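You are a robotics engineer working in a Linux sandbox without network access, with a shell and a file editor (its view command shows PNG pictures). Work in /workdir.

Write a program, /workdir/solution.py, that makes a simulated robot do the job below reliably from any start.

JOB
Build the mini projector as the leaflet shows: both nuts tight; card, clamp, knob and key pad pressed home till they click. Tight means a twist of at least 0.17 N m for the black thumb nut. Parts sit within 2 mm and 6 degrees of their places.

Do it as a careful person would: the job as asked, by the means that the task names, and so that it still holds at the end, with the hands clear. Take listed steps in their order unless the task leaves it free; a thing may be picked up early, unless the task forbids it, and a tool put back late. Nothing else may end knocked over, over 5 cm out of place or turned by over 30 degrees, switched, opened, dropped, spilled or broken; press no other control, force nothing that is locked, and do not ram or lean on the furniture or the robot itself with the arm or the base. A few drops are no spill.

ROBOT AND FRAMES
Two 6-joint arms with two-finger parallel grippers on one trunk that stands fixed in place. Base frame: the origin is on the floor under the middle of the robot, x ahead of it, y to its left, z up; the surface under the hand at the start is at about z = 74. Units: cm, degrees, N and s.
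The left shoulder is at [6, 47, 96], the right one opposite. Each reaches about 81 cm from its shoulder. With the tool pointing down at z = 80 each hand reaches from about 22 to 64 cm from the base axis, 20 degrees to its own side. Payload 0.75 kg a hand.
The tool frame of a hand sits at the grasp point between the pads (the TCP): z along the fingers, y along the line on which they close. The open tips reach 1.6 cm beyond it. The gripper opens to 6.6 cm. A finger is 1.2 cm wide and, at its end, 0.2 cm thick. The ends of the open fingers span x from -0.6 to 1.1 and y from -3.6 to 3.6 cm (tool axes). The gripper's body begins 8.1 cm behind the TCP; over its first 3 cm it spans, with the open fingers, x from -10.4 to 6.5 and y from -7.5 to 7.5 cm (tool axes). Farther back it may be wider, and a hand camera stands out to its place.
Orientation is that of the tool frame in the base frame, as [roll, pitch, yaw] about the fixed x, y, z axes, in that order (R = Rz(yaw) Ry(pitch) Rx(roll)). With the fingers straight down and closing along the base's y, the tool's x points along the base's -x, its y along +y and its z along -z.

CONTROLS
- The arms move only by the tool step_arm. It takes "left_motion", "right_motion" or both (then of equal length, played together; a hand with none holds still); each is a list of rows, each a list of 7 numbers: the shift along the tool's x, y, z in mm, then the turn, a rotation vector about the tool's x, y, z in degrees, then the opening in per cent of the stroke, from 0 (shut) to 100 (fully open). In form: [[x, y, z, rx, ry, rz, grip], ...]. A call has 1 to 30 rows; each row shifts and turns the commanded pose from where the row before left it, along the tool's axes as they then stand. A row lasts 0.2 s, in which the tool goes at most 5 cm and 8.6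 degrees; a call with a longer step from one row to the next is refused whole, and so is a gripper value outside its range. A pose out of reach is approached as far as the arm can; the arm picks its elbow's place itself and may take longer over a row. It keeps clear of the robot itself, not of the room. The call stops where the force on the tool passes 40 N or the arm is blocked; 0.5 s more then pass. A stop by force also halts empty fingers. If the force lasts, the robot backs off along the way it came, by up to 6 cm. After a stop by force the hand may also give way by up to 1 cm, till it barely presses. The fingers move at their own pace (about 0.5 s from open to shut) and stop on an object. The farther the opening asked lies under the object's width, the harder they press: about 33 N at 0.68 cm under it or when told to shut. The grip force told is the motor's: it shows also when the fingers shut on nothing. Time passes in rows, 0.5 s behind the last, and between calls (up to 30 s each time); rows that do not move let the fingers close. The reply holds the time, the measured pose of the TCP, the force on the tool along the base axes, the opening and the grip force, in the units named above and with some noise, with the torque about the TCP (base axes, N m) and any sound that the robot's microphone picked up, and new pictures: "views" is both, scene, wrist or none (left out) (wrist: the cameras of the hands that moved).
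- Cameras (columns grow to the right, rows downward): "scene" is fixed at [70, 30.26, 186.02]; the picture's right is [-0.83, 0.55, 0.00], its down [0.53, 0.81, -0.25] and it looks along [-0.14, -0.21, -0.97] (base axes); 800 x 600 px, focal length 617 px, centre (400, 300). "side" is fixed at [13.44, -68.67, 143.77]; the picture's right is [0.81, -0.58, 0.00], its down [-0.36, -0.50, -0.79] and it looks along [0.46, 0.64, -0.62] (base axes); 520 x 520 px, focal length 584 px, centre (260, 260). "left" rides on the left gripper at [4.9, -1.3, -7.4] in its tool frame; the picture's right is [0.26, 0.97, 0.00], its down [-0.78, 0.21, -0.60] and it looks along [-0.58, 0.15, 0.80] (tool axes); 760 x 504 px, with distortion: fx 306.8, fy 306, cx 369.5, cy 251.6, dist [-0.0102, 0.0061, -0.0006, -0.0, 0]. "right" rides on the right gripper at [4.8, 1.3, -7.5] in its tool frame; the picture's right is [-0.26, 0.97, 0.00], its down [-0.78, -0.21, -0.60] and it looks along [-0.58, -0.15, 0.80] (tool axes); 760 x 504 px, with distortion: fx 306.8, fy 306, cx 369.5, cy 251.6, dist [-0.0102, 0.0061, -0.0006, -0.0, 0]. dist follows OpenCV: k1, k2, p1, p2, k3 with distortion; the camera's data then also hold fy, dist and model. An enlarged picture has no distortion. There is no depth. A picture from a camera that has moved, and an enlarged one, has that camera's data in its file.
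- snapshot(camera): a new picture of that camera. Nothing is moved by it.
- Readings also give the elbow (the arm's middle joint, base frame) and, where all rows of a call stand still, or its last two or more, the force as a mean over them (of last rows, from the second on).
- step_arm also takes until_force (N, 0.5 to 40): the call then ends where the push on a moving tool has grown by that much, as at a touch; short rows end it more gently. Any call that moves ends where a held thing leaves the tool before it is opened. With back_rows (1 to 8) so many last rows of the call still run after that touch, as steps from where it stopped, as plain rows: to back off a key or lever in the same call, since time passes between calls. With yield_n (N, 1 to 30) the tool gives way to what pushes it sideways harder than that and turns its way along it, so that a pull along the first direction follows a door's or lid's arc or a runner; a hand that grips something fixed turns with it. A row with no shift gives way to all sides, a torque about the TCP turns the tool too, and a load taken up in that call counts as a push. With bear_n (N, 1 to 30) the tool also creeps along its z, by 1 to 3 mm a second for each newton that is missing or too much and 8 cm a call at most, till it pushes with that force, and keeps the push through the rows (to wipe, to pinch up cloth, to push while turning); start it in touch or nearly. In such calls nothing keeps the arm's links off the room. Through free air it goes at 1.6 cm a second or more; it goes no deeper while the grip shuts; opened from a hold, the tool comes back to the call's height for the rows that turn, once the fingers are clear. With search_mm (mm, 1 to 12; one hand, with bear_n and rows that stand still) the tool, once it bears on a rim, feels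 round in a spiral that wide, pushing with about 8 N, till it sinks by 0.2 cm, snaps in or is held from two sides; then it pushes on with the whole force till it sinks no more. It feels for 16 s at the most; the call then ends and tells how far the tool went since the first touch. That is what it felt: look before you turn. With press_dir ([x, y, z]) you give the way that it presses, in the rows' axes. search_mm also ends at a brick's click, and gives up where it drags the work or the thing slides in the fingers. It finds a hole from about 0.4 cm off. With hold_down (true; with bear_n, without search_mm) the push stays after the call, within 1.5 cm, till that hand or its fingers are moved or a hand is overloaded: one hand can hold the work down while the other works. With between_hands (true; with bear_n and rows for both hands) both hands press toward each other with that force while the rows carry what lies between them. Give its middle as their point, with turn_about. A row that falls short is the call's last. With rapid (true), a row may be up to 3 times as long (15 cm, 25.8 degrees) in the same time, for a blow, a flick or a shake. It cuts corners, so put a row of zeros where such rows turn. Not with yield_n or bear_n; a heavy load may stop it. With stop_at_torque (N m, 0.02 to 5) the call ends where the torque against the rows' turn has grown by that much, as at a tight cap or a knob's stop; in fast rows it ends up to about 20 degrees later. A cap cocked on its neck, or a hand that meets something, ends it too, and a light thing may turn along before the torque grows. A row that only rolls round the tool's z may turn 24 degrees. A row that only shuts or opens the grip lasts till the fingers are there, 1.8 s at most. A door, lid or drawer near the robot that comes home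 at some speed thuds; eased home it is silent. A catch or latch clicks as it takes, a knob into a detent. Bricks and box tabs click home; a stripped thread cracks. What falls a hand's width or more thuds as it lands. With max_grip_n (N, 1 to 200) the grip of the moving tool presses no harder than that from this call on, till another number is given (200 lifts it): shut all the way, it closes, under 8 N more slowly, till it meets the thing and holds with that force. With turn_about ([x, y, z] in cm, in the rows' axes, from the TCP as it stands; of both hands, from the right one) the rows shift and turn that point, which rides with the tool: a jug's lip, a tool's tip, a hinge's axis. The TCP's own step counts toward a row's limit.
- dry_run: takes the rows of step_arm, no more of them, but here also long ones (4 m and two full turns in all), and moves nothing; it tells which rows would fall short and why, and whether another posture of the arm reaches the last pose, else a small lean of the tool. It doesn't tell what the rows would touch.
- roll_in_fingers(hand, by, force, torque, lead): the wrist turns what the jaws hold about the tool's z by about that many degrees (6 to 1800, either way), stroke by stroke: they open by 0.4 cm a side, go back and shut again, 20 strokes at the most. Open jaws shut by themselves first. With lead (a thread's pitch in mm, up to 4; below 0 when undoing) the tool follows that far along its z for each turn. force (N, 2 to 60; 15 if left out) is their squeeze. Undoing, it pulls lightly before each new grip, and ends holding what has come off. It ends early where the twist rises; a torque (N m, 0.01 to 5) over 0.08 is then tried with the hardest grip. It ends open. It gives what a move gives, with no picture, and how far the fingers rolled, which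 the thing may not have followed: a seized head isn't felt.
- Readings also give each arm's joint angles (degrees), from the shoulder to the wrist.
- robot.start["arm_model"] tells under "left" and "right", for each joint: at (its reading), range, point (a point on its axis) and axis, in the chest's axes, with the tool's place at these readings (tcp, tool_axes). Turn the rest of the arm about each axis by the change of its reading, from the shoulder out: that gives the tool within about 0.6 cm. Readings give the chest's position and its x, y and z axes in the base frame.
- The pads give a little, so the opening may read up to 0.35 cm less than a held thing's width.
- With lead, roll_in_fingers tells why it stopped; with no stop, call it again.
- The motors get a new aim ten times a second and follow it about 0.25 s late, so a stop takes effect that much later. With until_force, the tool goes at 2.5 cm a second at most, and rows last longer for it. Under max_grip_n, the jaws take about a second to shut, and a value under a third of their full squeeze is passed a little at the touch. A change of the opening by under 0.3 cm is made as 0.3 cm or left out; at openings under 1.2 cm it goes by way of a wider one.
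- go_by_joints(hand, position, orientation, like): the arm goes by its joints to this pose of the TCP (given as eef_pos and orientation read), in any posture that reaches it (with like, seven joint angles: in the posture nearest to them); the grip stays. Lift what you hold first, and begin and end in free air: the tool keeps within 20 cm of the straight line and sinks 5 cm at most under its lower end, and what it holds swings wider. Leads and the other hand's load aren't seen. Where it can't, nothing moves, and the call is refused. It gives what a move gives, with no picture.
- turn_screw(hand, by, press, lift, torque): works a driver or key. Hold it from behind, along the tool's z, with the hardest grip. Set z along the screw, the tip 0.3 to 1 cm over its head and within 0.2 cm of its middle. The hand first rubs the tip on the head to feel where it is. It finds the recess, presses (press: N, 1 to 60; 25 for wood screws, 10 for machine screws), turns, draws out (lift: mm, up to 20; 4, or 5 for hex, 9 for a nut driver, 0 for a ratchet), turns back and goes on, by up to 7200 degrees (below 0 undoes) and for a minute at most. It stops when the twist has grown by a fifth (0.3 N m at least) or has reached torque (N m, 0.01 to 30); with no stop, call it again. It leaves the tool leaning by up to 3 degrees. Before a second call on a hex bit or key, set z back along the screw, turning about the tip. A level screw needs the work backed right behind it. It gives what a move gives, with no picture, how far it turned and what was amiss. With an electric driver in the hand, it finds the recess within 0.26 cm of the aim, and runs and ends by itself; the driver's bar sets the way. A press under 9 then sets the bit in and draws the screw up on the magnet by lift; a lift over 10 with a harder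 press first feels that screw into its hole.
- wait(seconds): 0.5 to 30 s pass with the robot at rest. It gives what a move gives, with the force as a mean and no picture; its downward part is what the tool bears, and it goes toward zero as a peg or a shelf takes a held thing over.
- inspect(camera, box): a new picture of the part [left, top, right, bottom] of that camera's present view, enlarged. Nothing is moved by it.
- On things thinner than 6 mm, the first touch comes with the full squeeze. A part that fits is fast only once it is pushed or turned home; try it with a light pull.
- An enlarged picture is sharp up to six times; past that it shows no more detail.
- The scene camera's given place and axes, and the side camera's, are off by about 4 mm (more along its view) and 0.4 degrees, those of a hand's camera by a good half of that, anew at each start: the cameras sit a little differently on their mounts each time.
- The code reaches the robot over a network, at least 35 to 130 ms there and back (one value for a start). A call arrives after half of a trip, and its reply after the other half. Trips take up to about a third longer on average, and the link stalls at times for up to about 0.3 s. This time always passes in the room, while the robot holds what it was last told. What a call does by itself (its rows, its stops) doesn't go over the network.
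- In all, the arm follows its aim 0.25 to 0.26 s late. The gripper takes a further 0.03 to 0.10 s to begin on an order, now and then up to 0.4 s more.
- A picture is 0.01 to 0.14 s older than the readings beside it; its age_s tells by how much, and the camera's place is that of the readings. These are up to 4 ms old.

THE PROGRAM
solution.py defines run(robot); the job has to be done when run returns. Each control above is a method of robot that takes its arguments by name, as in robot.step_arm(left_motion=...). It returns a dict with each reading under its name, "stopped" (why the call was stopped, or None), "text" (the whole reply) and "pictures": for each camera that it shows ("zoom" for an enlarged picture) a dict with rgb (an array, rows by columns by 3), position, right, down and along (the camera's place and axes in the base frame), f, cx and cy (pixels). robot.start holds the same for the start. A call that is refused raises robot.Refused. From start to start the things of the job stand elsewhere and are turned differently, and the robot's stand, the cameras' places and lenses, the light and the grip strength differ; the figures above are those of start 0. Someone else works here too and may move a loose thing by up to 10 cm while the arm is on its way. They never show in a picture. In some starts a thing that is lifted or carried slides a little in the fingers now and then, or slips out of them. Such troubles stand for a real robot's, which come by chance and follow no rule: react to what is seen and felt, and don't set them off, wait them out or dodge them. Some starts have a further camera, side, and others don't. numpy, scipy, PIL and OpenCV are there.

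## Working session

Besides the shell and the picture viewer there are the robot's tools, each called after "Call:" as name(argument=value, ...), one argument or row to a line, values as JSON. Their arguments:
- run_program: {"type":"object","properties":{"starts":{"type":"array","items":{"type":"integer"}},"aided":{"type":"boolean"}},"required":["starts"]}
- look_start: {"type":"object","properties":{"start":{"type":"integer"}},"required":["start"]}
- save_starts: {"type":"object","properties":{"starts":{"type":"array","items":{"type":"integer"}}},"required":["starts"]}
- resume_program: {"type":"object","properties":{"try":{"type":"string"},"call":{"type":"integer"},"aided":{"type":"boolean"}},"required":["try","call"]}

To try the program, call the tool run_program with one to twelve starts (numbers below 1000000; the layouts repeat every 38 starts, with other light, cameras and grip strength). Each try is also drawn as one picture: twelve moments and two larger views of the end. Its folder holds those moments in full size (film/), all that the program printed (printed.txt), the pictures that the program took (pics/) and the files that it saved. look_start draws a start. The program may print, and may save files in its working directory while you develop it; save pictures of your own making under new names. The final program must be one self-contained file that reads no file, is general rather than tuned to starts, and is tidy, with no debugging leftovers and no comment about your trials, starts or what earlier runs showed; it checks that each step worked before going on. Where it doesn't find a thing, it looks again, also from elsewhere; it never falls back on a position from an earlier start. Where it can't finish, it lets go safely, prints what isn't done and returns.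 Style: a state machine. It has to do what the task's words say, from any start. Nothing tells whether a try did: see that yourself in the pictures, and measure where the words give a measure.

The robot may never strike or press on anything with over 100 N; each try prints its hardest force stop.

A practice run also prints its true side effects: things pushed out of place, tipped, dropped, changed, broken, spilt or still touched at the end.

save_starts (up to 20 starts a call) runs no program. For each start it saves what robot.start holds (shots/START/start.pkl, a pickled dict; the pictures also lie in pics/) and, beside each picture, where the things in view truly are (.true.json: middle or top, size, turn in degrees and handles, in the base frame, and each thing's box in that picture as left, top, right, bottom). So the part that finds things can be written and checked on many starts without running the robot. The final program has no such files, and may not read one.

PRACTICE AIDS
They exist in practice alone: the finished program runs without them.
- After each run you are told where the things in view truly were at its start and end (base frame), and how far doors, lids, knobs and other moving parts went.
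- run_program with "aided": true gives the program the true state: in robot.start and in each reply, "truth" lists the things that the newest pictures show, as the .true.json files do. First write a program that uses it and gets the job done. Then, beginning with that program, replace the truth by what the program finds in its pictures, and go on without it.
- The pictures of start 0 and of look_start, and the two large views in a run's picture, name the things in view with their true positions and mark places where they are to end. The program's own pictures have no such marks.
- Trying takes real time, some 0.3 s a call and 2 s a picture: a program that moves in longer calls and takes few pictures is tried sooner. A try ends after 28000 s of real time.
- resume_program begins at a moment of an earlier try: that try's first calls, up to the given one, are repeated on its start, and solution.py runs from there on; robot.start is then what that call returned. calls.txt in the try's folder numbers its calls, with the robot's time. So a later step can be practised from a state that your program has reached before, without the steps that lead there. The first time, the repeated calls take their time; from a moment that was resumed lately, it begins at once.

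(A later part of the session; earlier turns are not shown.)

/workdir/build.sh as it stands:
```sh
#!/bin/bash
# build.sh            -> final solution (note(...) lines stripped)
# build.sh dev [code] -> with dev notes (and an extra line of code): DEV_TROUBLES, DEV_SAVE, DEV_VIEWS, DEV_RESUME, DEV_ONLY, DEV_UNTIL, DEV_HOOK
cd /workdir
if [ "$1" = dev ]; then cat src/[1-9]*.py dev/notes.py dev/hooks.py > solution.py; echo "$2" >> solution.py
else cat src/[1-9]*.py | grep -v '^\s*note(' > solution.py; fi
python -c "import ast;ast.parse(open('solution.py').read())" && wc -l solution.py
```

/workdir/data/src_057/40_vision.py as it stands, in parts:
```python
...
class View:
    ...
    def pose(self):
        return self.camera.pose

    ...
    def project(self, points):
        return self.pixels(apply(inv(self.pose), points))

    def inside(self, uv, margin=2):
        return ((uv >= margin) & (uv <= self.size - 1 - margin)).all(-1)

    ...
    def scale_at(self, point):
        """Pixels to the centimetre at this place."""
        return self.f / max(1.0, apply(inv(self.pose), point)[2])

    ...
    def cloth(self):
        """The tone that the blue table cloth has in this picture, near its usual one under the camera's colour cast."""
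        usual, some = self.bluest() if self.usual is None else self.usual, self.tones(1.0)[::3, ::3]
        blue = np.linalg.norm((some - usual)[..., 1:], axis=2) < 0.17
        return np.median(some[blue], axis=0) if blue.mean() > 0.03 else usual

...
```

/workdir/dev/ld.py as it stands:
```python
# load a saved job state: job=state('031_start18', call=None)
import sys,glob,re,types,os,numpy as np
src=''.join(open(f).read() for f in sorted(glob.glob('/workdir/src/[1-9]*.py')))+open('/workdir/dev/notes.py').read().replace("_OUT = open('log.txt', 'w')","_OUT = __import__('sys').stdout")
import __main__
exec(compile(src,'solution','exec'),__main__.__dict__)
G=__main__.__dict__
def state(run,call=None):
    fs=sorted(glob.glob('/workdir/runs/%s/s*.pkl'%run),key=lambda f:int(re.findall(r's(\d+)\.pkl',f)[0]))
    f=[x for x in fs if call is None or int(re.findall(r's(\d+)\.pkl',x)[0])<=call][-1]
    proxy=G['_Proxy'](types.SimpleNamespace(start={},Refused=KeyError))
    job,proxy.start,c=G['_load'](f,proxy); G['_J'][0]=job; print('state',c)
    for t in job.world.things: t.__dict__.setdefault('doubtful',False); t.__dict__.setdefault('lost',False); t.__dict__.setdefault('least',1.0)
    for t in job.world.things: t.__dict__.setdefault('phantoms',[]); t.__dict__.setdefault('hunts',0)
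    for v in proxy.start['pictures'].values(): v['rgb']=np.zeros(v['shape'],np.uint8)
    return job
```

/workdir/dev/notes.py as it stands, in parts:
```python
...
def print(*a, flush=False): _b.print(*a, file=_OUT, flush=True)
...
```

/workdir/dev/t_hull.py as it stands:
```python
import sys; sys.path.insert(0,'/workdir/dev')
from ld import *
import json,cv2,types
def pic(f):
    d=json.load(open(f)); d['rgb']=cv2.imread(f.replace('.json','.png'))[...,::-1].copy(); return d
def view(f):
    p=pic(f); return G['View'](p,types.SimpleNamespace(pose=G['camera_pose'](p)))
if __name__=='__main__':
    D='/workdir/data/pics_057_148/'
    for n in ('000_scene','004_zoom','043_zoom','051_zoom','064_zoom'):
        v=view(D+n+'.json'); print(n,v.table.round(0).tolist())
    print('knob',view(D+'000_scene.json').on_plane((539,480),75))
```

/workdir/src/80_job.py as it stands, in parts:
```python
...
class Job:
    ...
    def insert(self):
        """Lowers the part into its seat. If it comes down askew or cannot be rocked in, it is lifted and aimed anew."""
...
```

```bash
cd /workdir; export OMP_NUM_THREADS=1 OPENBLAS_NUM_THREADS=1; grep -B3 -A12 "enter card 0.2" runs/05[0-8]*/log.txt runs/04[0-8]*/log.txt | grep -E "enter card|RIVALS|not where" | cut -c1-170 | head -30; cat > dev/odd.py <<'E'
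# rank saved starts by how unusual their cameras and light are
import sys; sys.path.insert(0,'/workdir/dev')
from t_hull import *
R=[]
for s in range(int(sys.argv[1]),int(sys.argv[2])):
    D='/workdir/shots/%d/pics/000_'%s; v=view(D+'scene.json'); c=v.cloth; p=v.pose[:3,3]
    def sharp(v):
        g=cv2.cvtColor(v.rgb,cv2.COLOR_RGB2GRAY).astype(np.float32); return np.median(np.abs(g-cv2.GaussianBlur(g,(0,0),1)))
    h=[view(D+k+'.json') for k in ('left','right')]
    inview=v.inside(v.project(np.array([(x,y,74.) for x in range(22,70,4) for y in range(-46,62,4)]))).mean()
    R.append((s,*p,v.scale_at(np.array([45,10,74.])),inview,*c,sharp(v),*[x.cloth[0] for x in h],*[x.cloth[1] for x in h],*[sharp(x) for x in h]))
R=np.array(R); Z=(R[:,1:]-np.median(R[:,1:],0))/R[:,1:].std(0)
names='x y z scale inview light hue1 hue2 grain lL lR hL hR gL gR'.split()
for i in np.argsort(-np.sort(np.abs(Z),1)[:,-2:].sum(1))[:30]:
    print(int(R[i,0]),R[i,1:4].round(0),'sc %.1f'%R[i,4],' '.join('%s%+.1f'%(names[k],Z[i,k]) for k in np.argsort(-np.abs(Z[i]))[:3]))
E
python dev/odd.py 300 400
```

```text
runs/046_start39/log.txt-   RIVALS #465 card   | tilt -1 true 0 [31.5, 40.6, 75.8]
runs/046_start39/log.txt-   RIVALS #466 card   | tilt -1 true 0 [31.5, 40.6, 75.8]
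runs/046_start39/log.txt:   enter card 0.26 [31.4 40.6] 80
runs/046_start39/log.txt-   RIVALS #468 card   | tilt -1 true 0 [31.5, 40.6, 75.8]
runs/046_start39/log.txt-   RIVALS #471 card   | tilt -1 true 0 [31.5, 40.6, 75.8]
runs/046_start39/log.txt:   enter card 0.21 [31.4 40.6] 80
runs/046_start39/log.txt-examine: the card is not where it was
runs/046_start39/log.txt-   RIVALS #473 card r0:0.16 [31.4 42.9 75.6] | tilt 17 true 0 [31.5, 40.6, 75.8]
runs/046_start39/log.txt-   RIVALS #475 card   | tilt -1 true 0 [31.5, 40.6, 75.8]
runs/046_start39/log.txt:   enter card 0.21 [31.4 40.6] 80
runs/046_start39/log.txt-examine: the card is not where it was
runs/046_start39/log.txt-   RIVALS #477 card   | tilt -1 true 0 [31.5, 40.6, 75.8]
runs/046_start39/log.txt-   RIVALS #480 card   | tilt -1 true 0 [31.5, 40.6, 75.8]
runs/046_start39/log.txt:   enter card 0.21 [31.4 40.7] 80
runs/046_start39/log.txt-examine: the card is not where it was
runs/046_start39/log.txt-   RIVALS #482 card   | tilt -1 true 0 [31.5, 40.6, 75.8]
runs/046_start39/log.txt-   RIVALS #485 card   | tilt -1 true 0 [31.5, 40.6, 75.8]
runs/046_start39/log.txt:   enter card 0.24 [31.4 40.6] 80
runs/046_start39/log.txt-examine: the card is not where it was
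runs/046_start39/log.txt-   RIVALS #487 card   | tilt -1 true 0 [31.5, 40.6, 75.8]
runs/046_start39/log.txt-   RIVALS #490 card   | tilt -1 true 0 [31.5, 40.6, 75.8]
runs/046_start39/log.txt:   enter card 0.22 [31.4 40.6] 80
runs/046_start39/log.txt-examine: the card is not where it was
runs/046_start39/log.txt-   RIVALS #492 card   | tilt -1 true 0 [31.5, 40.6, 75.8]
runs/046_start39/log.txt-   RIVALS #495 card   | tilt -1 true 0 [31.5, 40.6, 75.8]
runs/046_start39/log.txt:   enter card 0.23 [31.4 40.6] 80
runs/046_start39/log.txt-examine: the card is not where it was
381 [  6.  -3. 179.] sc 7.2 inview-5.0 scale+2.3 grain+1.6
305 [ 19.   4. 183.] sc 7.2 inview-4.1 lL-2.4 scale+2.4
331 [ 46. -21. 219.] sc 4.5 lL-3.6 lR-2.6 z+1.8
372 [ 21.  26. 177.] sc 6.7 inview-3.3 hue2-2.6 gR+1.9
300 [  1.  -1. 184.] sc 5.7 hue1-3.5 hR-1.9 light-1.2
367 [ 14.  55. 223.] sc 5.0 y+2.7 gL+2.6 z+2.0
310 [ 30. -10. 185.] sc 6.8 hR-2.9 inview-2.4 scale+1.8
374 [ 65.  22. 191.] sc 6.3 light-3.2 grain+1.8 x+1.7
318 [ 16.   7. 187.] sc 6.7 hR+2.6 gR+2.2 hL+2.0
306 [ 55.   0. 227.] sc 5.4 gL+2.5 z+2.2 hR+2.1
356 [ 72. -11. 184.] sc 6.5 lL-2.7 x+2.0 lR-1.5
325 [  7.  10. 188.] sc 6.5 hue2+2.8 lL-1.9 hL-1.7
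320 [ 21.   7. 181.] sc 5.3 hue1-2.8 gR+1.9 lL+1.6
389 [ 27.  42. 175.] sc 6.0 inview-2.7 y+1.9 hL+1.2
340 [ 68.  -2. 225.] sc 5.4 hL+2.4 gR+2.2 z+2.1
319 [ 30.  18. 223.] sc 5.4 hue2-2.6 z+2.0 lR+1.7
302 [ 80.  -6. 185.] sc 6.7 x+2.3 inview-2.2 lR+1.8
333 [ 18. -13. 185.] sc 5.5 hue1+2.7 light+1.8 lR+1.6
329 [ 17.  46. 188.] sc 5.1 gR+2.2 y+2.2 gL+1.8
315 [ 11.  18. 182.] sc 7.2 scale+2.3 inview-2.1 hue2+1.5
362 [ 28.  -4. 219.] sc 5.3 gR+2.6 z+1.8 hue2-1.2
398 [ 22. -31. 186.] sc 5.9 hL+2.2 inview-2.1 y-2.0
399 [ 68.   0. 186.] sc 5.8 gR+2.1 grain+2.1 x+1.8
355 [ 21.  24. 176.] sc 6.2 gL+2.3 inview-1.9 hue2-1.8
314 [ 64. -12. 219.] sc 5.2 gL+2.4 z+1.8 x+1.7
335 [ 45.  35. 225.] sc 5.2 z+2.1 hue1-2.0 grain+1.9
392 [ 16. -22. 184.] sc 6.9 inview-2.2 scale+1.9 hR-1.8
393 [ 29.  13. 180.] sc 7.0 inview-2.1 scale+2.1 hue1-1.9
309 [ 13.  27. 183.] sc 6.5 gR+2.3 lR+1.9 inview-1.3
394 [ 15.   5. 223.] sc 5.4 lL-2.1 z+2.0 light-1.5
```

```bash
cd /workdir; export OMP_NUM_THREADS=1 OPENBLAS_NUM_THREADS=1; ./build.sh dev "DEV_TROUBLES=20; DEV_SAVE=1; DEV_VIEWS=1"; rm -rf runs/057_start148/pics runs/04[0-8]_*/pics; df -h /workdir | tail -1
```

```text
3123 solution.py
/dev/vda        252G   27G   55G  33% /
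```

Call:
run_program(
  starts=[381,305,331,372,300,367,310,374,318,306,356,325],
  aided=true,
)

```text
start 381: the program ran to its end; ended at 1337 s after 778 calls; force stops 0; side effects: none; picture: runs/064_start381/film.png
truly, at the start (base frame, cm): projector chassis middle [31.9, 19.1, 77.5], turned -86.0 degrees; finned lamp block middle [59.6, 47.8, 76.2], turned 2.0 degrees; reflector funnel middle [32.0, 58.1, 76.2], turned 31.0 degrees; grooved lens plate middle [40.5, 52.4, 76.8], turned -85.0 degrees; orange heat filter middle [41.2, 44.4, 76.8], turned -85.0 degrees; blue picture panel middle [40.2, 56.4, 76.8], turned -85.0 degrees; grooved lens plate middle [41.5, 40.4, 76.8], turned -85.0 degrees; green framed mirror middle [40.9, 48.4, 76.8], turned -85.0 degrees; cooling fan middle [47.4, 19.0, 76.0], turned -84.0 degrees; green main board middle [52.0, 6.2, 75.0], turned -17.0 degrees; speaker middle [47.7, 29.9, 75.1], turned -27.0 degrees; projector lens middle [21.8, 0.9, 75.8], turned 134.0 degrees; white projector cover middle [49.2, -12.0, 77.4], turned 93.0 degrees; red driver card middle [31.5, 40.7, 75.8], turned -101.0 degrees; yellow lens clamp middle [21.0, 16.7, 74.6], turned 89.0 degrees; black thumb nut middle [20.1, 8.7, 74.6], turned -101.0 degrees
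truly, at the end (base frame, cm): projector chassis middle [30.1, 20.0, 77.5], turned -87.0 degrees; finned lamp block middle [32.1, 27.8, 77.0], turned -87.0 degrees; reflector funnel middle [32.3, 24.9, 77.0], turned -87.0 degrees; grooved lens plate middle [32.4, 22.5, 77.0], turned -87.0 degrees; orange heat filter middle [32.5, 21.1, 77.0], turned -87.0 degrees; blue picture panel middle [32.6, 19.7, 77.0], turned -87.0 degrees; grooved lens plate middle [32.6, 18.3, 77.0], turned -87.0 degrees; green framed mirror middle [32.9, 14.3, 77.0], turned -42.0 degrees; cooling fan middle [26.5, 26.5, 76.8], turned 93.0 degrees; green main board middle [26.5, 22.7, 76.3], turned -87.0 degrees; speaker middle [26.7, 18.6, 75.9], turned -87.0 degrees; projector lens middle [25.7, 14.0, 77.4], turned -87.0 degrees; white projector cover middle [30.1, 20.0, 79.0], turned -87.0 degrees; red driver card middle [27.6, 23.2, 76.8], turned 93.0 degrees; yellow lens clamp middle [28.3, 14.1, 77.2], turned -87.0 degrees; black thumb nut middle [24.7, 28.2, 80.6], turned 67.0 degrees

start 305: the program ran to its end; ended at 1256 s after 768 calls; force stops 0; side effects: none; picture: runs/064_start305/film.png
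truly, at the start (base frame, cm): projector chassis middle [31.9, 19.1, 77.5], turned -86.0 degrees; finned lamp block middle [59.6, 47.9, 76.2], turned 2.0 degrees; reflector funnel middle [32.0, 58.2, 76.2], turned 31.0 degrees; grooved lens plate middle [40.5, 52.4, 76.8], turned -85.0 degrees; orange heat filter middle [41.2, 44.4, 76.8], turned -85.0 degrees; blue picture panel middle [40.2, 56.4, 76.8], turned -85.0 degrees; grooved lens plate middle [41.5, 40.4, 76.8], turned -85.0 degrees; green framed mirror middle [40.9, 48.4, 76.8], turned -85.0 degrees; cooling fan middle [47.4, 19.0, 76.0], turned -84.0 degrees; green main board middle [52.0, 6.2, 75.0], turned -17.0 degrees; speaker middle [47.7, 29.9, 75.1], turned -27.0 degrees; projector lens middle [21.8, 0.9, 75.8], turned 134.0 degrees; white projector cover middle [49.2, -12.0, 77.4], turned 93.0 degrees; red driver card middle [31.5, 40.7, 75.8], turned -101.0 degrees; yellow lens clamp middle [21.0, 16.7, 74.6], turned 89.0 degrees; black thumb nut middle [20.1, 8.7, 74.6], turned -101.0 degrees
truly, at the end (base frame, cm): projector chassis middle [31.7, 20.2, 77.5], turned -81.0 degrees; finned lamp block middle [32.9, 28.2, 77.0], turned -81.0 degrees; reflector funnel middle [33.3, 25.3, 77.0], turned -81.0 degrees; grooved lens plate middle [33.7, 22.9, 77.0], turned -81.0 degrees; orange heat filter middle [33.9, 21.6, 77.0], turned -81.0 degrees; blue picture panel middle [34.2, 20.2, 77.0], turned -81.0 degrees; grooved lens plate middle [34.4, 18.8, 77.0], turned -81.0 degrees; green framed mirror middle [35.0, 14.8, 77.0], turned -36.0 degrees; cooling fan middle [27.4, 26.3, 76.8], turned 99.0 degrees; green main board middle [27.8, 22.5, 76.3], turned -81.0 degrees; speaker middle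 [28.5, 18.4, 75.9], turned -81.0 degrees; projector lens middle [28.0, 13.8, 77.4], turned -81.0 degrees; white projector cover middle [31.7, 20.3, 79.0], turned -81.0 degrees; red driver card middle [28.8, 23.1, 76.9], turned 100.0 degrees; yellow lens clamp middle [30.5, 14.2, 77.2], turned -80.0 degrees; black thumb nut middle [25.4, 27.7, 80.6], turned -153.0 degrees

start 331: the program ran to its end; ended at 1395 s after 796 calls; force stops 0; side effects: none; picture: runs/064_start331/film.png
truly, at the start (base frame, cm): projector chassis middle [26.1, 10.9, 77.5], turned -106.0 degrees; finned lamp block middle [47.3, 8.8, 76.2], turned -169.0 degrees; reflector funnel middle [53.3, 24.4, 76.2], turned -179.0 degrees; grooved lens plate middle [42.2, 38.9, 76.8], turned -88.0 degrees; orange heat filter middle [42.5, 30.9, 76.8], turned -88.0 degrees; blue picture panel middle [42.1, 42.9, 76.8], turned -88.0 degrees; grooved lens plate middle [42.6, 26.9, 76.8], turned -88.0 degrees; green framed mirror middle [42.3, 34.9, 76.8], turned -88.0 degrees; cooling fan middle [35.1, 52.8, 76.0], turned -132.0 degrees; green main board middle [41.0, -4.4, 75.0], turned 74.0 degrees; speaker middle [24.3, 29.4, 75.1], turned 76.0 degrees; projector lens middle [32.7, -16.0, 75.8], turned 77.0 degrees; white projector cover middle [40.6, -29.8, 77.4], turned 90.0 degrees; red driver card middle [31.0, 32.4, 75.8], turned -117.0 degrees; yellow lens clamp middle [39.8, 13.7, 74.6], turned 152.0 degrees; black thumb nut middle [18.5, -25.3, 74.6], turned 138.0 degrees
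truly, at the end (base frame, cm): projector chassis middle [33.1, 1.9, 77.5], turned 8.0 degrees; finned lamp block middle [25.2, 3.1, 77.0], turned 8.0 degrees; reflector funnel middle [28.1, 3.6, 77.0], turned 8.0 degrees; grooved lens plate middle [30.4, 3.9, 77.0], turned 8.0 degrees; orange heat filter middle [31.8, 4.1, 77.0], turned 8.0 degrees; blue picture panel middle [33.2, 4.4, 77.0], turned 8.0 degrees; grooved lens plate middle [34.6, 4.5, 77.0], turned 8.0 degrees; green framed mirror middle [38.6, 5.1, 77.0], turned 53.0 degrees; cooling fan middle [27.1, -2.3, 76.8], turned 9.0 degrees; green main board middle [30.8, -2.0, 76.3], turned 9.0 degrees; projector lens middle [39.6, -1.9, 77.4], turned 8.0 degrees; white projector cover middle [33.1, 1.9, 79.0], turned 9.0 degrees; red driver card middle [30.2, -1.0, 76.8], turned -172.0 degrees; yellow lens clamp middle [39.2, 0.7, 77.2], turned 8.0 degrees; black thumb nut middle [25.6, -4.3, 80.6], turned 136.0 degrees; black thumb nut middle [40.6, 8.1, 80.6], turned 66.0 degrees

start 372: the program ran to its end; ended at 2150 s after 958 calls; force stops 0; side effects: pj lens is still touched; picture: runs/064_start372/film.png
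truly, at the start (base frame, cm): projector chassis middle [43.4, -0.2, 77.5], turned -92.0 degrees; finned lamp block middle [52.3, 14.0, 76.2], turned 89.0 degrees; reflector funnel middle [31.1, -0.3, 76.2], turned 137.0 degrees; grooved lens plate middle [50.5, 35.2, 76.8], turned -79.0 degrees; orange heat filter middle [52.0, 27.4, 76.8], turned -79.0 degrees; blue picture panel middle [49.8, 39.2, 76.8], turned -79.0 degrees; grooved lens plate middle [52.7, 23.4, 76.8], turned -79.0 degrees; green framed mirror middle [51.3, 31.3, 76.8], turned -79.0 degrees; cooling fan middle [61.5, 7.1, 76.0], turned 50.0 degrees; green main board middle [62.0, 26.0, 75.0], turned -70.0 degrees; speaker middle [67.9, 34.8, 75.1], turned 151.0 degrees; projector lens middle [57.3, -4.7, 75.8], turned -85.0 degrees; white projector cover middle [54.9, -23.4, 77.4], turned -95.0 degrees; red driver card middle [32.3, 15.7, 75.8], turned -52.0 degrees; yellow lens clamp middle [55.4, 4.5, 74.6], turned 40.0 degrees; black thumb nut middle [37.8, -25.6, 74.6], turned 148.0 degrees
truly, at the end (base frame, cm): projector chassis middle [34.4, -1.1, 77.5], turned -90.0 degrees; finned lamp block middle [36.8, 6.6, 77.0], turned -90.0 degrees; reflector funnel middle [36.8, 3.7, 77.0], turned -90.0 degrees; grooved lens plate middle [36.8, 1.3, 77.0], turned -90.0 degrees; orange heat filter middle [36.8, -0.1, 77.0], turned -90.0 degrees; blue picture panel middle [36.8, -1.5, 77.0], turned 90.0 degrees; grooved lens plate middle [36.8, -2.9, 77.0], turned -90.0 degrees; green framed mirror middle [36.8, -6.9, 77.0], turned 135.0 degrees; cooling fan middle [31.2, 5.5, 76.8], turned -90.0 degrees; green main board middle [31.0, 1.8, 76.3], turned -90.0 degrees; speaker middle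 [31.0, -2.3, 75.9], turned 90.0 degrees; projector lens middle [29.6, -6.8, 77.4], turned -92.0 degrees; white projector cover middle [34.4, -1.1, 79.0], turned -90.0 degrees; red driver card middle [32.1, 2.2, 76.8], turned 90.0 degrees; yellow lens clamp middle [32.3, -6.8, 77.3], turned -90.0 degrees; black thumb nut middle [39.4, -9.4, 80.6], turned 165.0 degrees

start 300: the program ran to its end; ended at 1389 s after 799 calls; force stops 0; side effects: none; picture: runs/064_start300/film.png
truly, at the start (base frame, cm): projector chassis middle [48.6, 5.5, 77.5], turned 24.0 degrees; finned lamp block middle [57.6, 45.5, 76.2], turned 114.0 degrees; reflector funnel middle [56.1, 36.5, 76.2], turned -39.0 degrees; grooved lens plate middle [45.3, 35.3, 76.8], turned -105.0 degrees; orange heat filter middle [43.3, 27.5, 76.8], turned -105.0 degrees; blue picture panel middle [46.4, 39.1, 76.8], turned -105.0 degrees; grooved lens plate middle [42.2, 23.7, 76.8], turned -105.0 degrees; green framed mirror middle [44.3, 31.4, 76.8], turned -105.0 degrees; cooling fan middle [31.2, 41.2, 76.0], turned -69.0 degrees; green main board middle [32.1, 11.8, 75.0], turned 77.0 degrees; speaker middle [29.0, 29.0, 75.1], turned -158.0 degrees; projector lens middle [47.2, -10.3, 75.8], turned -163.0 degrees; white projector cover middle [45.6, -34.4, 77.4], turned 93.0 degrees; red driver card middle [28.0, 19.9, 75.8], turned -92.0 degrees; yellow lens clamp middle [30.3, -0.4, 74.6], turned 57.0 degrees; black thumb nut middle [36.0, -44.7, 74.6], turned 177.0 degrees
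truly, at the end (base frame, cm): projector chassis middle [33.2, 4.6, 77.5], turned -94.0 degrees; finned lamp block middle [36.1, 12.1, 77.0], turned -94.0 degrees; reflector funnel middle [35.9, 9.1, 77.0], turned -94.0 degrees; grooved lens plate middle [35.8, 6.8, 77.0], turned -94.0 degrees; orange heat filter middle [35.7, 5.4, 77.0], turned -94.0 degrees; blue picture panel middle [35.6, 4.0, 77.0], turned -94.0 degrees; grooved lens plate middle [35.5, 2.6, 77.0], turned -94.0 degrees; green framed mirror middle [35.2, -1.4, 77.0], turned 131.0 degrees; cooling fan middle [30.4, 11.4, 76.8], turned 86.0 degrees; green main board middle [29.9, 7.7, 76.3], turned -94.0 degrees; speaker middle [29.6, 3.5, 75.9], turned 85.0 degrees; projector lens middle [28.1, -0.9, 77.4], turned -94.0 degrees; white projector cover middle [33.2, 4.6, 79.0], turned -94.0 degrees; red driver card middle [31.1, 8.0, 76.8], turned 85.0 degrees; yellow lens clamp middle [30.7, -1.0, 77.2], turned 86.0 degrees; black thumb nut middle [37.6, -4.0, 80.6], turned -99.0 degrees

start 367: the program ran to its end; ended at 1392 s after 833 calls; force stops 0; side effects: none; picture: runs/064_start367/film.png
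truly, at the start (base frame, cm): projector chassis middle [40.0, 10.2, 77.5], turned -72.0 degrees; finned lamp block middle [36.5, 40.4, 76.2], turned -51.0 degrees; reflector funnel middle [48.1, 62.6, 76.2], turned 147.0 degrees; grooved lens plate middle [53.9, 45.7, 76.8], turned -70.0 degrees; orange heat filter middle [56.6, 38.1, 76.8], turned -70.0 degrees; blue picture panel middle [52.5, 49.4, 76.8], turned -70.0 degrees; grooved lens plate middle [58.0, 34.4, 76.8], turned -70.0 degrees; green framed mirror middle [55.3, 41.9, 76.8], turned -70.0 degrees; cooling fan middle [56.4, 22.4, 76.0], turned -102.0 degrees; green main board middle [68.6, 39.9, 75.0], turned 29.0 degrees; speaker middle [54.3, 15.5, 75.1], turned -61.0 degrees; projector lens middle [66.2, 4.1, 75.8], turned -117.0 degrees; white projector cover middle [69.2, -22.8, 77.4], turned 104.0 degrees; red driver card middle [34.0, 25.6, 75.8], turned -111.0 degrees; yellow lens clamp middle [54.0, 8.4, 74.6], turned 46.0 degrees; black thumb nut middle [63.5, 13.1, 74.6], turned -109.0 degrees
truly, at the end (base frame, cm): projector chassis middle [35.1, 12.4, 77.5], turned -91.0 degrees; finned lamp block middle [37.6, 20.1, 77.0], turned -91.0 degrees; reflector funnel middle [37.6, 17.2, 77.0], turned -91.0 degrees; grooved lens plate middle [37.5, 14.8, 77.0], turned -91.0 degrees; orange heat filter middle [37.5, 13.4, 77.0], turned -91.0 degrees; blue picture panel middle [37.5, 12.0, 77.0], turned -91.0 degrees; grooved lens plate middle [37.5, 10.6, 77.0], turned 89.0 degrees; green framed mirror middle [37.4, 6.6, 77.0], turned -46.0 degrees; cooling fan middle [31.9, 19.1, 76.8], turned 89.0 degrees; green main board middle [31.6, 15.4, 76.3], turned -91.0 degrees; speaker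 middle [31.6, 11.2, 75.9], turned -91.0 degrees; projector lens middle [30.3, 6.7, 77.4], turned -92.0 degrees; white projector cover middle [35.0, 12.5, 79.0], turned -91.0 degrees; red driver card middle [32.8, 15.8, 76.8], turned -92.0 degrees; yellow lens clamp middle [32.9, 6.7, 77.2], turned -91.0 degrees; black thumb nut middle [39.9, 4.1, 80.6], turned -12.0 degrees

start 310: the program ran to its end; ended at 1545 s after 856 calls; force stops 0; side effects: none; picture: runs/064_start310/film.png
truly, at the start (base frame, cm): projector chassis middle [51.4, 0.2, 77.5], turned -89.0 degrees; finned lamp block middle [50.8, 30.4, 76.2], turned -99.0 degrees; reflector funnel middle [33.8, 33.9, 76.2], turned -128.0 degrees; grooved lens plate middle [64.0, 34.3, 76.8], turned -89.0 degrees; orange heat filter middle [64.1, 26.4, 76.8], turned -89.0 degrees; blue picture panel middle [63.9, 38.3, 76.8], turned -89.0 degrees; grooved lens plate middle [64.2, 22.4, 76.8], turned -89.0 degrees; green framed mirror middle [64.0, 30.4, 76.8], turned -89.0 degrees; cooling fan middle [42.7, 25.5, 76.0], turned -96.0 degrees; green main board middle [33.2, 6.5, 75.0], turned 106.0 degrees; speaker middle [44.7, 48.4, 75.1], turned -114.0 degrees; projector lens middle [63.7, 3.3, 75.8], turned 1.0 degrees; white projector cover middle [62.4, -27.1, 77.4], turned -74.0 degrees; red driver card middle [33.6, 21.1, 75.8], turned -107.0 degrees; yellow lens clamp middle [38.3, -4.6, 74.6], turned -143.0 degrees; black thumb nut middle [60.3, -13.3, 74.6], turned 89.0 degrees
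truly, at the end (base frame, cm): projector chassis middle [36.4, 4.4, 77.5], turned -90.0 degrees; finned lamp block middle [38.8, 12.0, 77.0], turned -90.0 degrees; reflector funnel middle [38.8, 9.1, 77.0], turned -90.0 degrees; grooved lens plate middle [38.8, 6.7, 77.0], turned -90.0 degrees; orange heat filter middle [38.8, 5.3, 77.0], turned -90.0 degrees; blue picture panel middle [38.8, 3.9, 77.0], turned -90.0 degrees; grooved lens plate middle [38.8, 2.5, 77.0], turned -90.0 degrees; green framed mirror middle [38.7, -1.5, 77.0], turned -45.0 degrees; cooling fan middle [33.1, 11.0, 76.8], turned 89.0 degrees; green main board middle [32.9, 7.3, 76.3], turned -90.0 degrees; speaker middle [32.9, 3.1, 75.9], turned 89.0 degrees; projector lens middle [31.7, -1.4, 77.4], turned -91.0 degrees; white projector cover middle [36.3, 4.4, 79.0], turned -91.0 degrees; red driver card middle [34.0, 7.7, 76.8], turned -91.0 degrees; yellow lens clamp middle [34.2, -1.4, 77.2], turned 90.0 degrees; black thumb nut middle [31.4, 12.8, 80.6], turned 165.0 degrees

start 374: the program ran to its end; ended at 1393 s after 785 calls; force stops 0; side effects: none; picture: runs/064_start374/film.png
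truly, at the start (base frame, cm): projector chassis middle [46.0, 14.6, 77.5], turned -91.0 degrees; finned lamp block middle [39.5, 51.3, 76.2], turned 25.0 degrees; reflector funnel middle [30.1, 43.5, 76.2], turned -108.0 degrees; grooved lens plate middle [52.0, 47.5, 76.8], turned -88.0 degrees; orange heat filter middle [52.2, 39.6, 76.8], turned -88.0 degrees; blue picture panel middle [51.9, 51.5, 76.8], turned -88.0 degrees; grooved lens plate middle [52.3, 35.6, 76.8], turned -88.0 degrees; green framed mirror middle [52.1, 43.6, 76.8], turned -88.0 degrees; cooling fan middle [62.1, 19.9, 76.0], turned 122.0 degrees; green main board middle [43.3, 36.8, 75.0], turned 121.0 degrees; speaker middle [48.7, 61.3, 75.1], turned 25.0 degrees; projector lens middle [32.0, 18.1, 75.8], turned -149.0 degrees; white projector cover middle [65.4, -20.8, 77.4], turned 80.0 degrees; red driver card middle [33.9, 28.8, 75.8], turned -88.0 degrees; yellow lens clamp middle [38.1, -19.7, 74.6], turned 44.0 degrees; black thumb nut middle [55.7, 8.3, 74.6], turned 124.0 degrees
truly, at the end (base frame, cm): projector chassis middle [35.3, 8.1, 77.5], turned -145.0 degrees; finned lamp block middle [43.0, 10.5, 77.0], turned -145.0 degrees; reflector funnel middle [40.6, 8.9, 77.0], turned -145.0 degrees; grooved lens plate middle [38.6, 7.5, 77.0], turned -145.0 degrees; orange heat filter middle [37.5, 6.7, 77.0], turned -145.0 degrees; blue picture panel middle [36.3, 5.9, 77.0], turned -145.0 degrees; grooved lens plate middle [35.2, 5.1, 77.0], turned -145.0 degrees; green framed mirror middle [31.9, 2.8, 77.0], turned -100.0 degrees; cooling fan middle [38.9, 14.6, 76.8], turned -145.0 degrees; green main board middle [35.7, 12.6, 76.3], turned -145.0 degrees; speaker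 middle [32.2, 10.2, 75.9], turned -145.0 degrees; projector lens middle [27.9, 8.6, 77.4], turned -145.0 degrees; white projector cover middle [35.3, 8.1, 79.0], turned -145.0 degrees; red driver card middle [36.6, 11.9, 76.8], turned -146.0 degrees; yellow lens clamp middle [29.3, 6.5, 77.2], turned 35.0 degrees; black thumb nut middle [39.3, 17.0, 80.6], turned 67.0 degrees

start 318: the program ran to its end; ended at 2021 s after 981 calls; force stops 0; side effects: none; picture: runs/064_start318/film.png
truly, at the start (base frame, cm): projector chassis middle [42.5, 1.0, 77.5], turned 96.0 degrees; finned lamp block middle [44.7, 29.9, 76.2], turned -33.0 degrees; reflector funnel middle [42.9, 42.5, 76.2], turned 62.0 degrees; grooved lens plate middle [53.7, 31.4, 76.8], turned -92.0 degrees; orange heat filter middle [53.3, 23.4, 76.8], turned -92.0 degrees; blue picture panel middle [53.8, 35.4, 76.8], turned -92.0 degrees; grooved lens plate middle [53.1, 19.4, 76.8], turned -92.0 degrees; green framed mirror middle [53.5, 27.4, 76.8], turned -92.0 degrees; cooling fan middle [58.2, 1.1, 76.0], turned 168.0 degrees; green main board middle [42.0, 22.7, 75.0], turned 39.0 degrees; speaker middle [24.9, 29.6, 75.1], turned 144.0 degrees; projector lens middle [55.1, -6.6, 75.8], turned -56.0 degrees; white projector cover middle [51.7, -37.0, 77.4], turned 51.0 degrees; red driver card middle [25.7, 20.4, 75.8], turned -76.0 degrees; yellow lens clamp middle [25.7, 6.8, 74.6], turned -23.0 degrees; black thumb nut middle [48.3, -18.6, 74.6], turned 76.0 degrees
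truly, at the end (base frame, cm): projector chassis middle [35.1, -1.5, 77.5], turned -77.0 degrees; finned lamp block middle [35.8, 6.5, 77.0], turned -77.0 degrees; reflector funnel middle [36.4, 3.6, 77.0], turned -77.0 degrees; grooved lens plate middle [36.9, 1.4, 77.0], turned 103.0 degrees; orange heat filter middle [37.3, 0.0, 77.0], turned -77.0 degrees; blue picture panel middle [37.6, -1.4, 77.0], turned 103.0 degrees; grooved lens plate middle [37.9, -2.7, 77.0], turned -77.0 degrees; green framed mirror middle [38.8, -6.6, 77.0], turned -32.0 degrees; cooling fan middle [30.5, 4.2, 76.8], turned -77.0 degrees; green main board middle [31.1, 0.5, 76.3], turned -77.0 degrees; speaker middle [32.0, -3.6, 75.9], turned -77.0 degrees; projector lens middle [31.8, -8.2, 77.4], turned -77.0 degrees; white projector cover middle [35.1, -1.5, 79.0], turned -77.0 degrees; red driver card middle [32.1, 1.2, 76.8], turned -78.0 degrees; yellow lens clamp middle [34.4, -7.7, 77.2], turned 103.0 degrees; black thumb nut middle [41.9, -8.5, 80.6], turned 90.0 degrees

start 306: the program ran to its end; ended at 1548 s after 880 calls; force stops 0; side effects: none; picture: runs/064_start306/film.png
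truly, at the start (base frame, cm): projector chassis middle [44.9, 6.0, 77.5], turned -93.0 degrees; finned lamp block middle [69.1, 46.1, 76.2], turned 95.0 degrees; reflector funnel middle [30.2, 8.5, 76.2], turned -177.0 degrees; grooved lens plate middle [50.6, 41.3, 76.8], turned -95.0 degrees; orange heat filter middle [49.9, 33.3, 76.8], turned -95.0 degrees; blue picture panel middle [50.9, 45.3, 76.8], turned -95.0 degrees; grooved lens plate middle [49.5, 29.3, 76.8], turned -95.0 degrees; green framed mirror middle [50.2, 37.3, 76.8], turned -95.0 degrees; cooling fan middle [32.6, 2.5, 76.0], turned -59.0 degrees; green main board middle [32.8, 46.9, 75.0], turned -56.0 degrees; speaker middle [38.4, 31.7, 75.1], turned 70.0 degrees; projector lens middle [61.5, 13.3, 75.8], turned 78.0 degrees; white projector cover middle [56.8, -33.1, 77.4], turned -20.0 degrees; red driver card middle [35.1, 24.4, 75.8], turned -87.0 degrees; yellow lens clamp middle [56.6, -3.7, 74.6], turned -93.0 degrees; black thumb nut middle [32.6, -3.2, 74.6], turned -151.0 degrees
truly, at the end (base frame, cm): projector chassis middle [32.7, 11.5, 77.5], turned -89.0 degrees; finned lamp block middle [35.0, 19.2, 77.0], turned -89.0 degrees; reflector funnel middle [35.1, 16.3, 77.0], turned -89.0 degrees; grooved lens plate middle [35.1, 13.9, 77.0], turned -89.0 degrees; orange heat filter middle [35.1, 12.5, 77.0], turned -90.0 degrees; blue picture panel middle [35.2, 11.1, 77.0], turned -89.0 degrees; grooved lens plate middle [35.2, 9.7, 77.0], turned -89.0 degrees; green framed mirror middle [35.3, 5.7, 77.0], turned -44.0 degrees; cooling fan middle [29.3, 18.1, 76.8], turned 91.0 degrees; green main board middle [29.2, 14.4, 76.3], turned -89.0 degrees; speaker middle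 [29.3, 10.2, 75.9], turned -89.0 degrees; projector lens middle [28.2, 5.7, 77.4], turned -89.0 degrees; white projector cover middle [32.7, 11.6, 79.0], turned -89.0 degrees; red driver card middle [30.3, 14.8, 76.8], turned 91.0 degrees; yellow lens clamp middle [30.7, 5.7, 77.3], turned 91.0 degrees; black thumb nut middle [37.8, 3.3, 80.6], turned 76.0 degrees

start 356: the program ran to its end; ended at 1314 s after 792 calls; force stops 0; side effects: none; picture: runs/064_start356/film.png
truly, at the start (base frame, cm): projector chassis middle [42.5, 1.0, 77.5], turned 96.0 degrees; finned lamp block middle [44.7, 29.9, 76.2], turned -33.0 degrees; reflector funnel middle [42.9, 42.5, 76.2], turned 62.0 degrees; grooved lens plate middle [53.7, 31.4, 76.8], turned -92.0 degrees; orange heat filter middle [53.3, 23.4, 76.8], turned -92.0 degrees; blue picture panel middle [53.8, 35.4, 76.8], turned -92.0 degrees; grooved lens plate middle [53.1, 19.4, 76.8], turned -92.0 degrees; green framed mirror middle [53.5, 27.4, 76.8], turned -92.0 degrees; cooling fan middle [58.2, 1.1, 76.0], turned 168.0 degrees; green main board middle [42.0, 22.7, 75.0], turned 39.0 degrees; speaker middle [24.9, 29.6, 75.1], turned 144.0 degrees; projector lens middle [55.1, -6.6, 75.8], turned -56.0 degrees; white projector cover middle [51.7, -37.0, 77.4], turned 51.0 degrees; red driver card middle [25.7, 20.4, 75.8], turned -76.0 degrees; yellow lens clamp middle [25.7, 6.8, 74.6], turned -23.0 degrees; black thumb nut middle [48.3, -18.6, 74.6], turned 76.0 degrees
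truly, at the end (base frame, cm): projector chassis middle [34.8, -2.6, 77.5], turned -77.0 degrees; finned lamp block middle [35.4, 5.4, 77.0], turned -77.0 degrees; reflector funnel middle [36.1, 2.5, 77.0], turned -77.0 degrees; grooved lens plate middle [36.6, 0.2, 77.0], turned -77.0 degrees; orange heat filter middle [36.9, -1.1, 77.0], turned -77.0 degrees; blue picture panel middle [37.2, -2.5, 77.0], turned 103.0 degrees; grooved lens plate middle [37.6, -3.8, 77.0], turned -77.0 degrees; green framed mirror middle [38.5, -7.7, 77.0], turned -32.0 degrees; cooling fan middle [30.1, 3.1, 76.8], turned 103.0 degrees; green main board middle [30.8, -0.6, 76.3], turned -77.0 degrees; speaker middle [31.7, -4.7, 75.9], turned -77.0 degrees; projector lens middle [31.6, -9.3, 77.4], turned -77.0 degrees; white projector cover middle [34.8, -2.6, 79.0], turned -77.0 degrees; red driver card middle [31.8, 0.1, 76.8], turned -78.0 degrees; yellow lens clamp middle [34.1, -8.7, 77.2], turned 103.0 degrees; black thumb nut middle [41.6, -9.6, 80.6], turned 81.0 degrees

start 325: the program ran to its end; ended at 1257 s after 753 calls; force stops 0; side effects: none; picture: runs/064_start325/film.png
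truly, at the start (base frame, cm): projector chassis middle [29.5, 13.7, 77.5], turned -4.0 degrees; finned lamp block middle [37.7, 53.8, 76.2], turned -1.0 degrees; reflector funnel middle [49.2, 41.4, 76.2], turned -142.0 degrees; grooved lens plate middle [36.2, 40.5, 76.8], turned -90.0 degrees; orange heat filter middle [36.2, 32.5, 76.8], turned -90.0 degrees; blue picture panel middle [36.1, 44.5, 76.8], turned -90.0 degrees; grooved lens plate middle [36.3, 28.5, 76.8], turned -90.0 degrees; green framed mirror middle [36.2, 36.5, 76.8], turned -90.0 degrees; cooling fan middle [28.2, 46.4, 76.0], turned 102.0 degrees; green main board middle [47.7, 18.3, 75.0], turned 8.0 degrees; speaker middle [55.8, 46.6, 75.1], turned -88.0 degrees; projector lens middle [30.1, -10.5, 76.5], turned -90.0 degrees; white projector cover middle [47.8, -14.1, 77.4], turned -86.0 degrees; red driver card middle [25.9, 27.1, 75.8], turned -87.0 degrees; yellow lens clamp middle [20.7, -13.4, 74.6], turned 103.0 degrees; black thumb nut middle [50.6, -35.1, 74.6], turned 154.0 degrees
truly, at the end (base frame, cm): projector chassis middle [30.5, 5.9, 77.5], turned -110.0 degrees; finned lamp block middle [35.4, 12.3, 77.0], turned -110.0 degrees; reflector funnel middle [34.4, 9.6, 77.0], turned -110.0 degrees; grooved lens plate middle [33.6, 7.3, 77.0], turned -110.0 degrees; orange heat filter middle [33.1, 6.0, 77.0], turned -110.0 degrees; blue picture panel middle [32.7, 4.7, 77.0], turned -110.0 degrees; grooved lens plate middle [32.2, 3.4, 77.0], turned -110.0 degrees; green framed mirror middle [30.8, -0.4, 77.0], turned -65.0 degrees; cooling fan middle [29.7, 13.3, 76.8], turned -110.0 degrees; green main board middle [28.2, 9.9, 76.3], turned -110.0 degrees;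 speaker middle [26.8, 5.9, 75.9], turned -110.0 degrees; projector lens middle [24.1, 2.1, 77.4], turned -111.0 degrees; white projector cover middle [30.5, 5.9, 79.0], turned -110.0 degrees; red driver card middle [29.4, 9.9, 76.8], turned 70.0 degrees; yellow lens clamp middle [26.6, 1.2, 77.2], turned 70.0 degrees; black thumb nut middle [32.4, -3.6, 80.6], turned 27.0 degrees
```

```bash
cd /workdir; export OMP_NUM_THREADS=1 OPENBLAS_NUM_THREADS=1; python dev/short.py 064 | cut -c1-1500
```

```text
300 t1380 cpu164 snaps 4 nuts ['2249/0.29', '2176/0.28'] | the projector is built | c210 lift: left arm held thing left tool; c514 screw: nut is not tight yet; c718 grasp: keypad has moved; c723 approach: keypad is not where it was; push:knob
305 t1248 cpu121 snaps 4 nuts ['2180/0.28', '2170/0.26'] | the projector is built | push:knob
306 t1538 cpu199 snaps 4 nuts ['2206/0.23', '2174/0.28'] | the projector is built | c392 insert: lens has turned in fingers; SEATED lens [-2.0 -1.1 3.2] OFF; ROCK1:cover*2; c513 verify: cover does not sit in its place; c574 heard: pop ; c777 grasp: keypad has moved; c782 approach: keypad is not where it was
310 t1536 cpu184 snaps 4 nuts ['2179/0.27', '2173/0.26'] | the projector is built | c91 carry: left arm held thing left tool; c180 insert: left arm held thing left tool; ROCK1:white*3; ROCK2:white; ROCK1:blue; ROCK1:lens; c551 lift: right arm held thing left tool
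318 t2020 cpu454 snaps 2 nuts ['2200/0.25'] | dev stop | c46 grasp: clamp has moved; c53 approach: clamp is not where it was; ROCK1:board; ROCK1:nut; ROCK2:nut; c623 insert: nut has turned in fingers; ROCK1:nut; ROCK2:nut; c667 screw: nut is not tight yet; c680 screw: nut does not show on its stud; c703 grasp: fingers did not close on nut; c715 grasp: fingers did not close on nut; c727 grasp: fingers did not close on nut; c741 grasp: nut has moved; c753 grasp: fingers did not close on nut; c768 grasp: fingers did not close on nut; c783 grasp: right arm force on tool changed by as much as was asked; c790 choose: no way to take nut; c807 grasp: nut has moved; c815 grasp: fingers did not close on nut; c833 grasp: fingers did not close on nut; c846 approach: nut is not where it was; c861 examine: nut is not where it was; SWEEP; c885 examine: nut is not where it was; SWEEP; c949 carry: right arm held thing left tool; c981 choose: no way to take nut
325 t1247 cpu122 snaps 4 nuts ['2185/0.25', '2164/0.29'] | the projector is built | SWEEP; ROCK1:board; c175 grasp: funnel has moved; c180 approach: funnel is not where it was; c400 grasp: fingers did not close on lens; push:knob
331 t1386 cpu173 snaps 4 nuts ['2187/0.25', '2169/0.25'] | the projector is built | c109 grasp: speaker has moved; c114 approach: speaker is not where it was; c337 lift: left arm held thing left tool; c631 grasp: nut has moved; c639 grasp: nut has moved; push:knob
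356 t1307 cpu170 snaps 4 nuts ['2178/0.30', '2170/0.26'] | the projector is built | c316 approach: fan is not where it was; c340 examine: fan is not where it was; c456 insert: lens has turned in fingers; ROCK1:nut; ROCK2:nut
367 t1382 cpu154 snaps 4 nuts ['2200/0.28', '2215/0.30'] | the projector is built | c435 grasp: cover has moved; c439 approach: cover is not where it was; push:keypad
372 t2150 cpu558 snaps 2 nuts ['2177/0.26'] | dev stop | c85 grasp: board has moved; c90 approach: board is not where it was; c104 grasp: fingers did not close on board; c117 grasp: fingers did not close on board; c129 grasp: fingers did not close on board; c184 grasp: fingers do not get down to speaker; SEATED lens [1.0 -1.1 3.2] OFF; c599 heard: pop ; ROCK1:nut; ROCK2:nut; c710 heard: thud; c710 screw: nut is not tight yet; c725 screw: nut does not show on its stud; c754 choose: no way to take nut; c770 grasp: fingers do not get down to nut; c780 choose: no way to take nut; c801 lift: right arm held thing left tool; c823 choose: no way to take nut; c836 choose: no way to take nut; c849 choose: no way to take nut; c868 choose: no way to take nut; c874 choose: no way to take nut; c889 choose: no way to take nut; c908 choose: no way to take nut; c910 examine: nut is not where it was; SWEEP; c952 grasp: fingers did not close on nut
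374 t1383 cpu128 snaps 4 nuts ['2178/0.26', '2222/0.30'] | the projector is built | push:clamp; ROCK1:nut; ROCK2:nut
381 t1330 cpu134 snaps 4 nuts ['2247/0.25', '2187/0.25'] | the projector is built | c518 screw: nut is not tight yet
```

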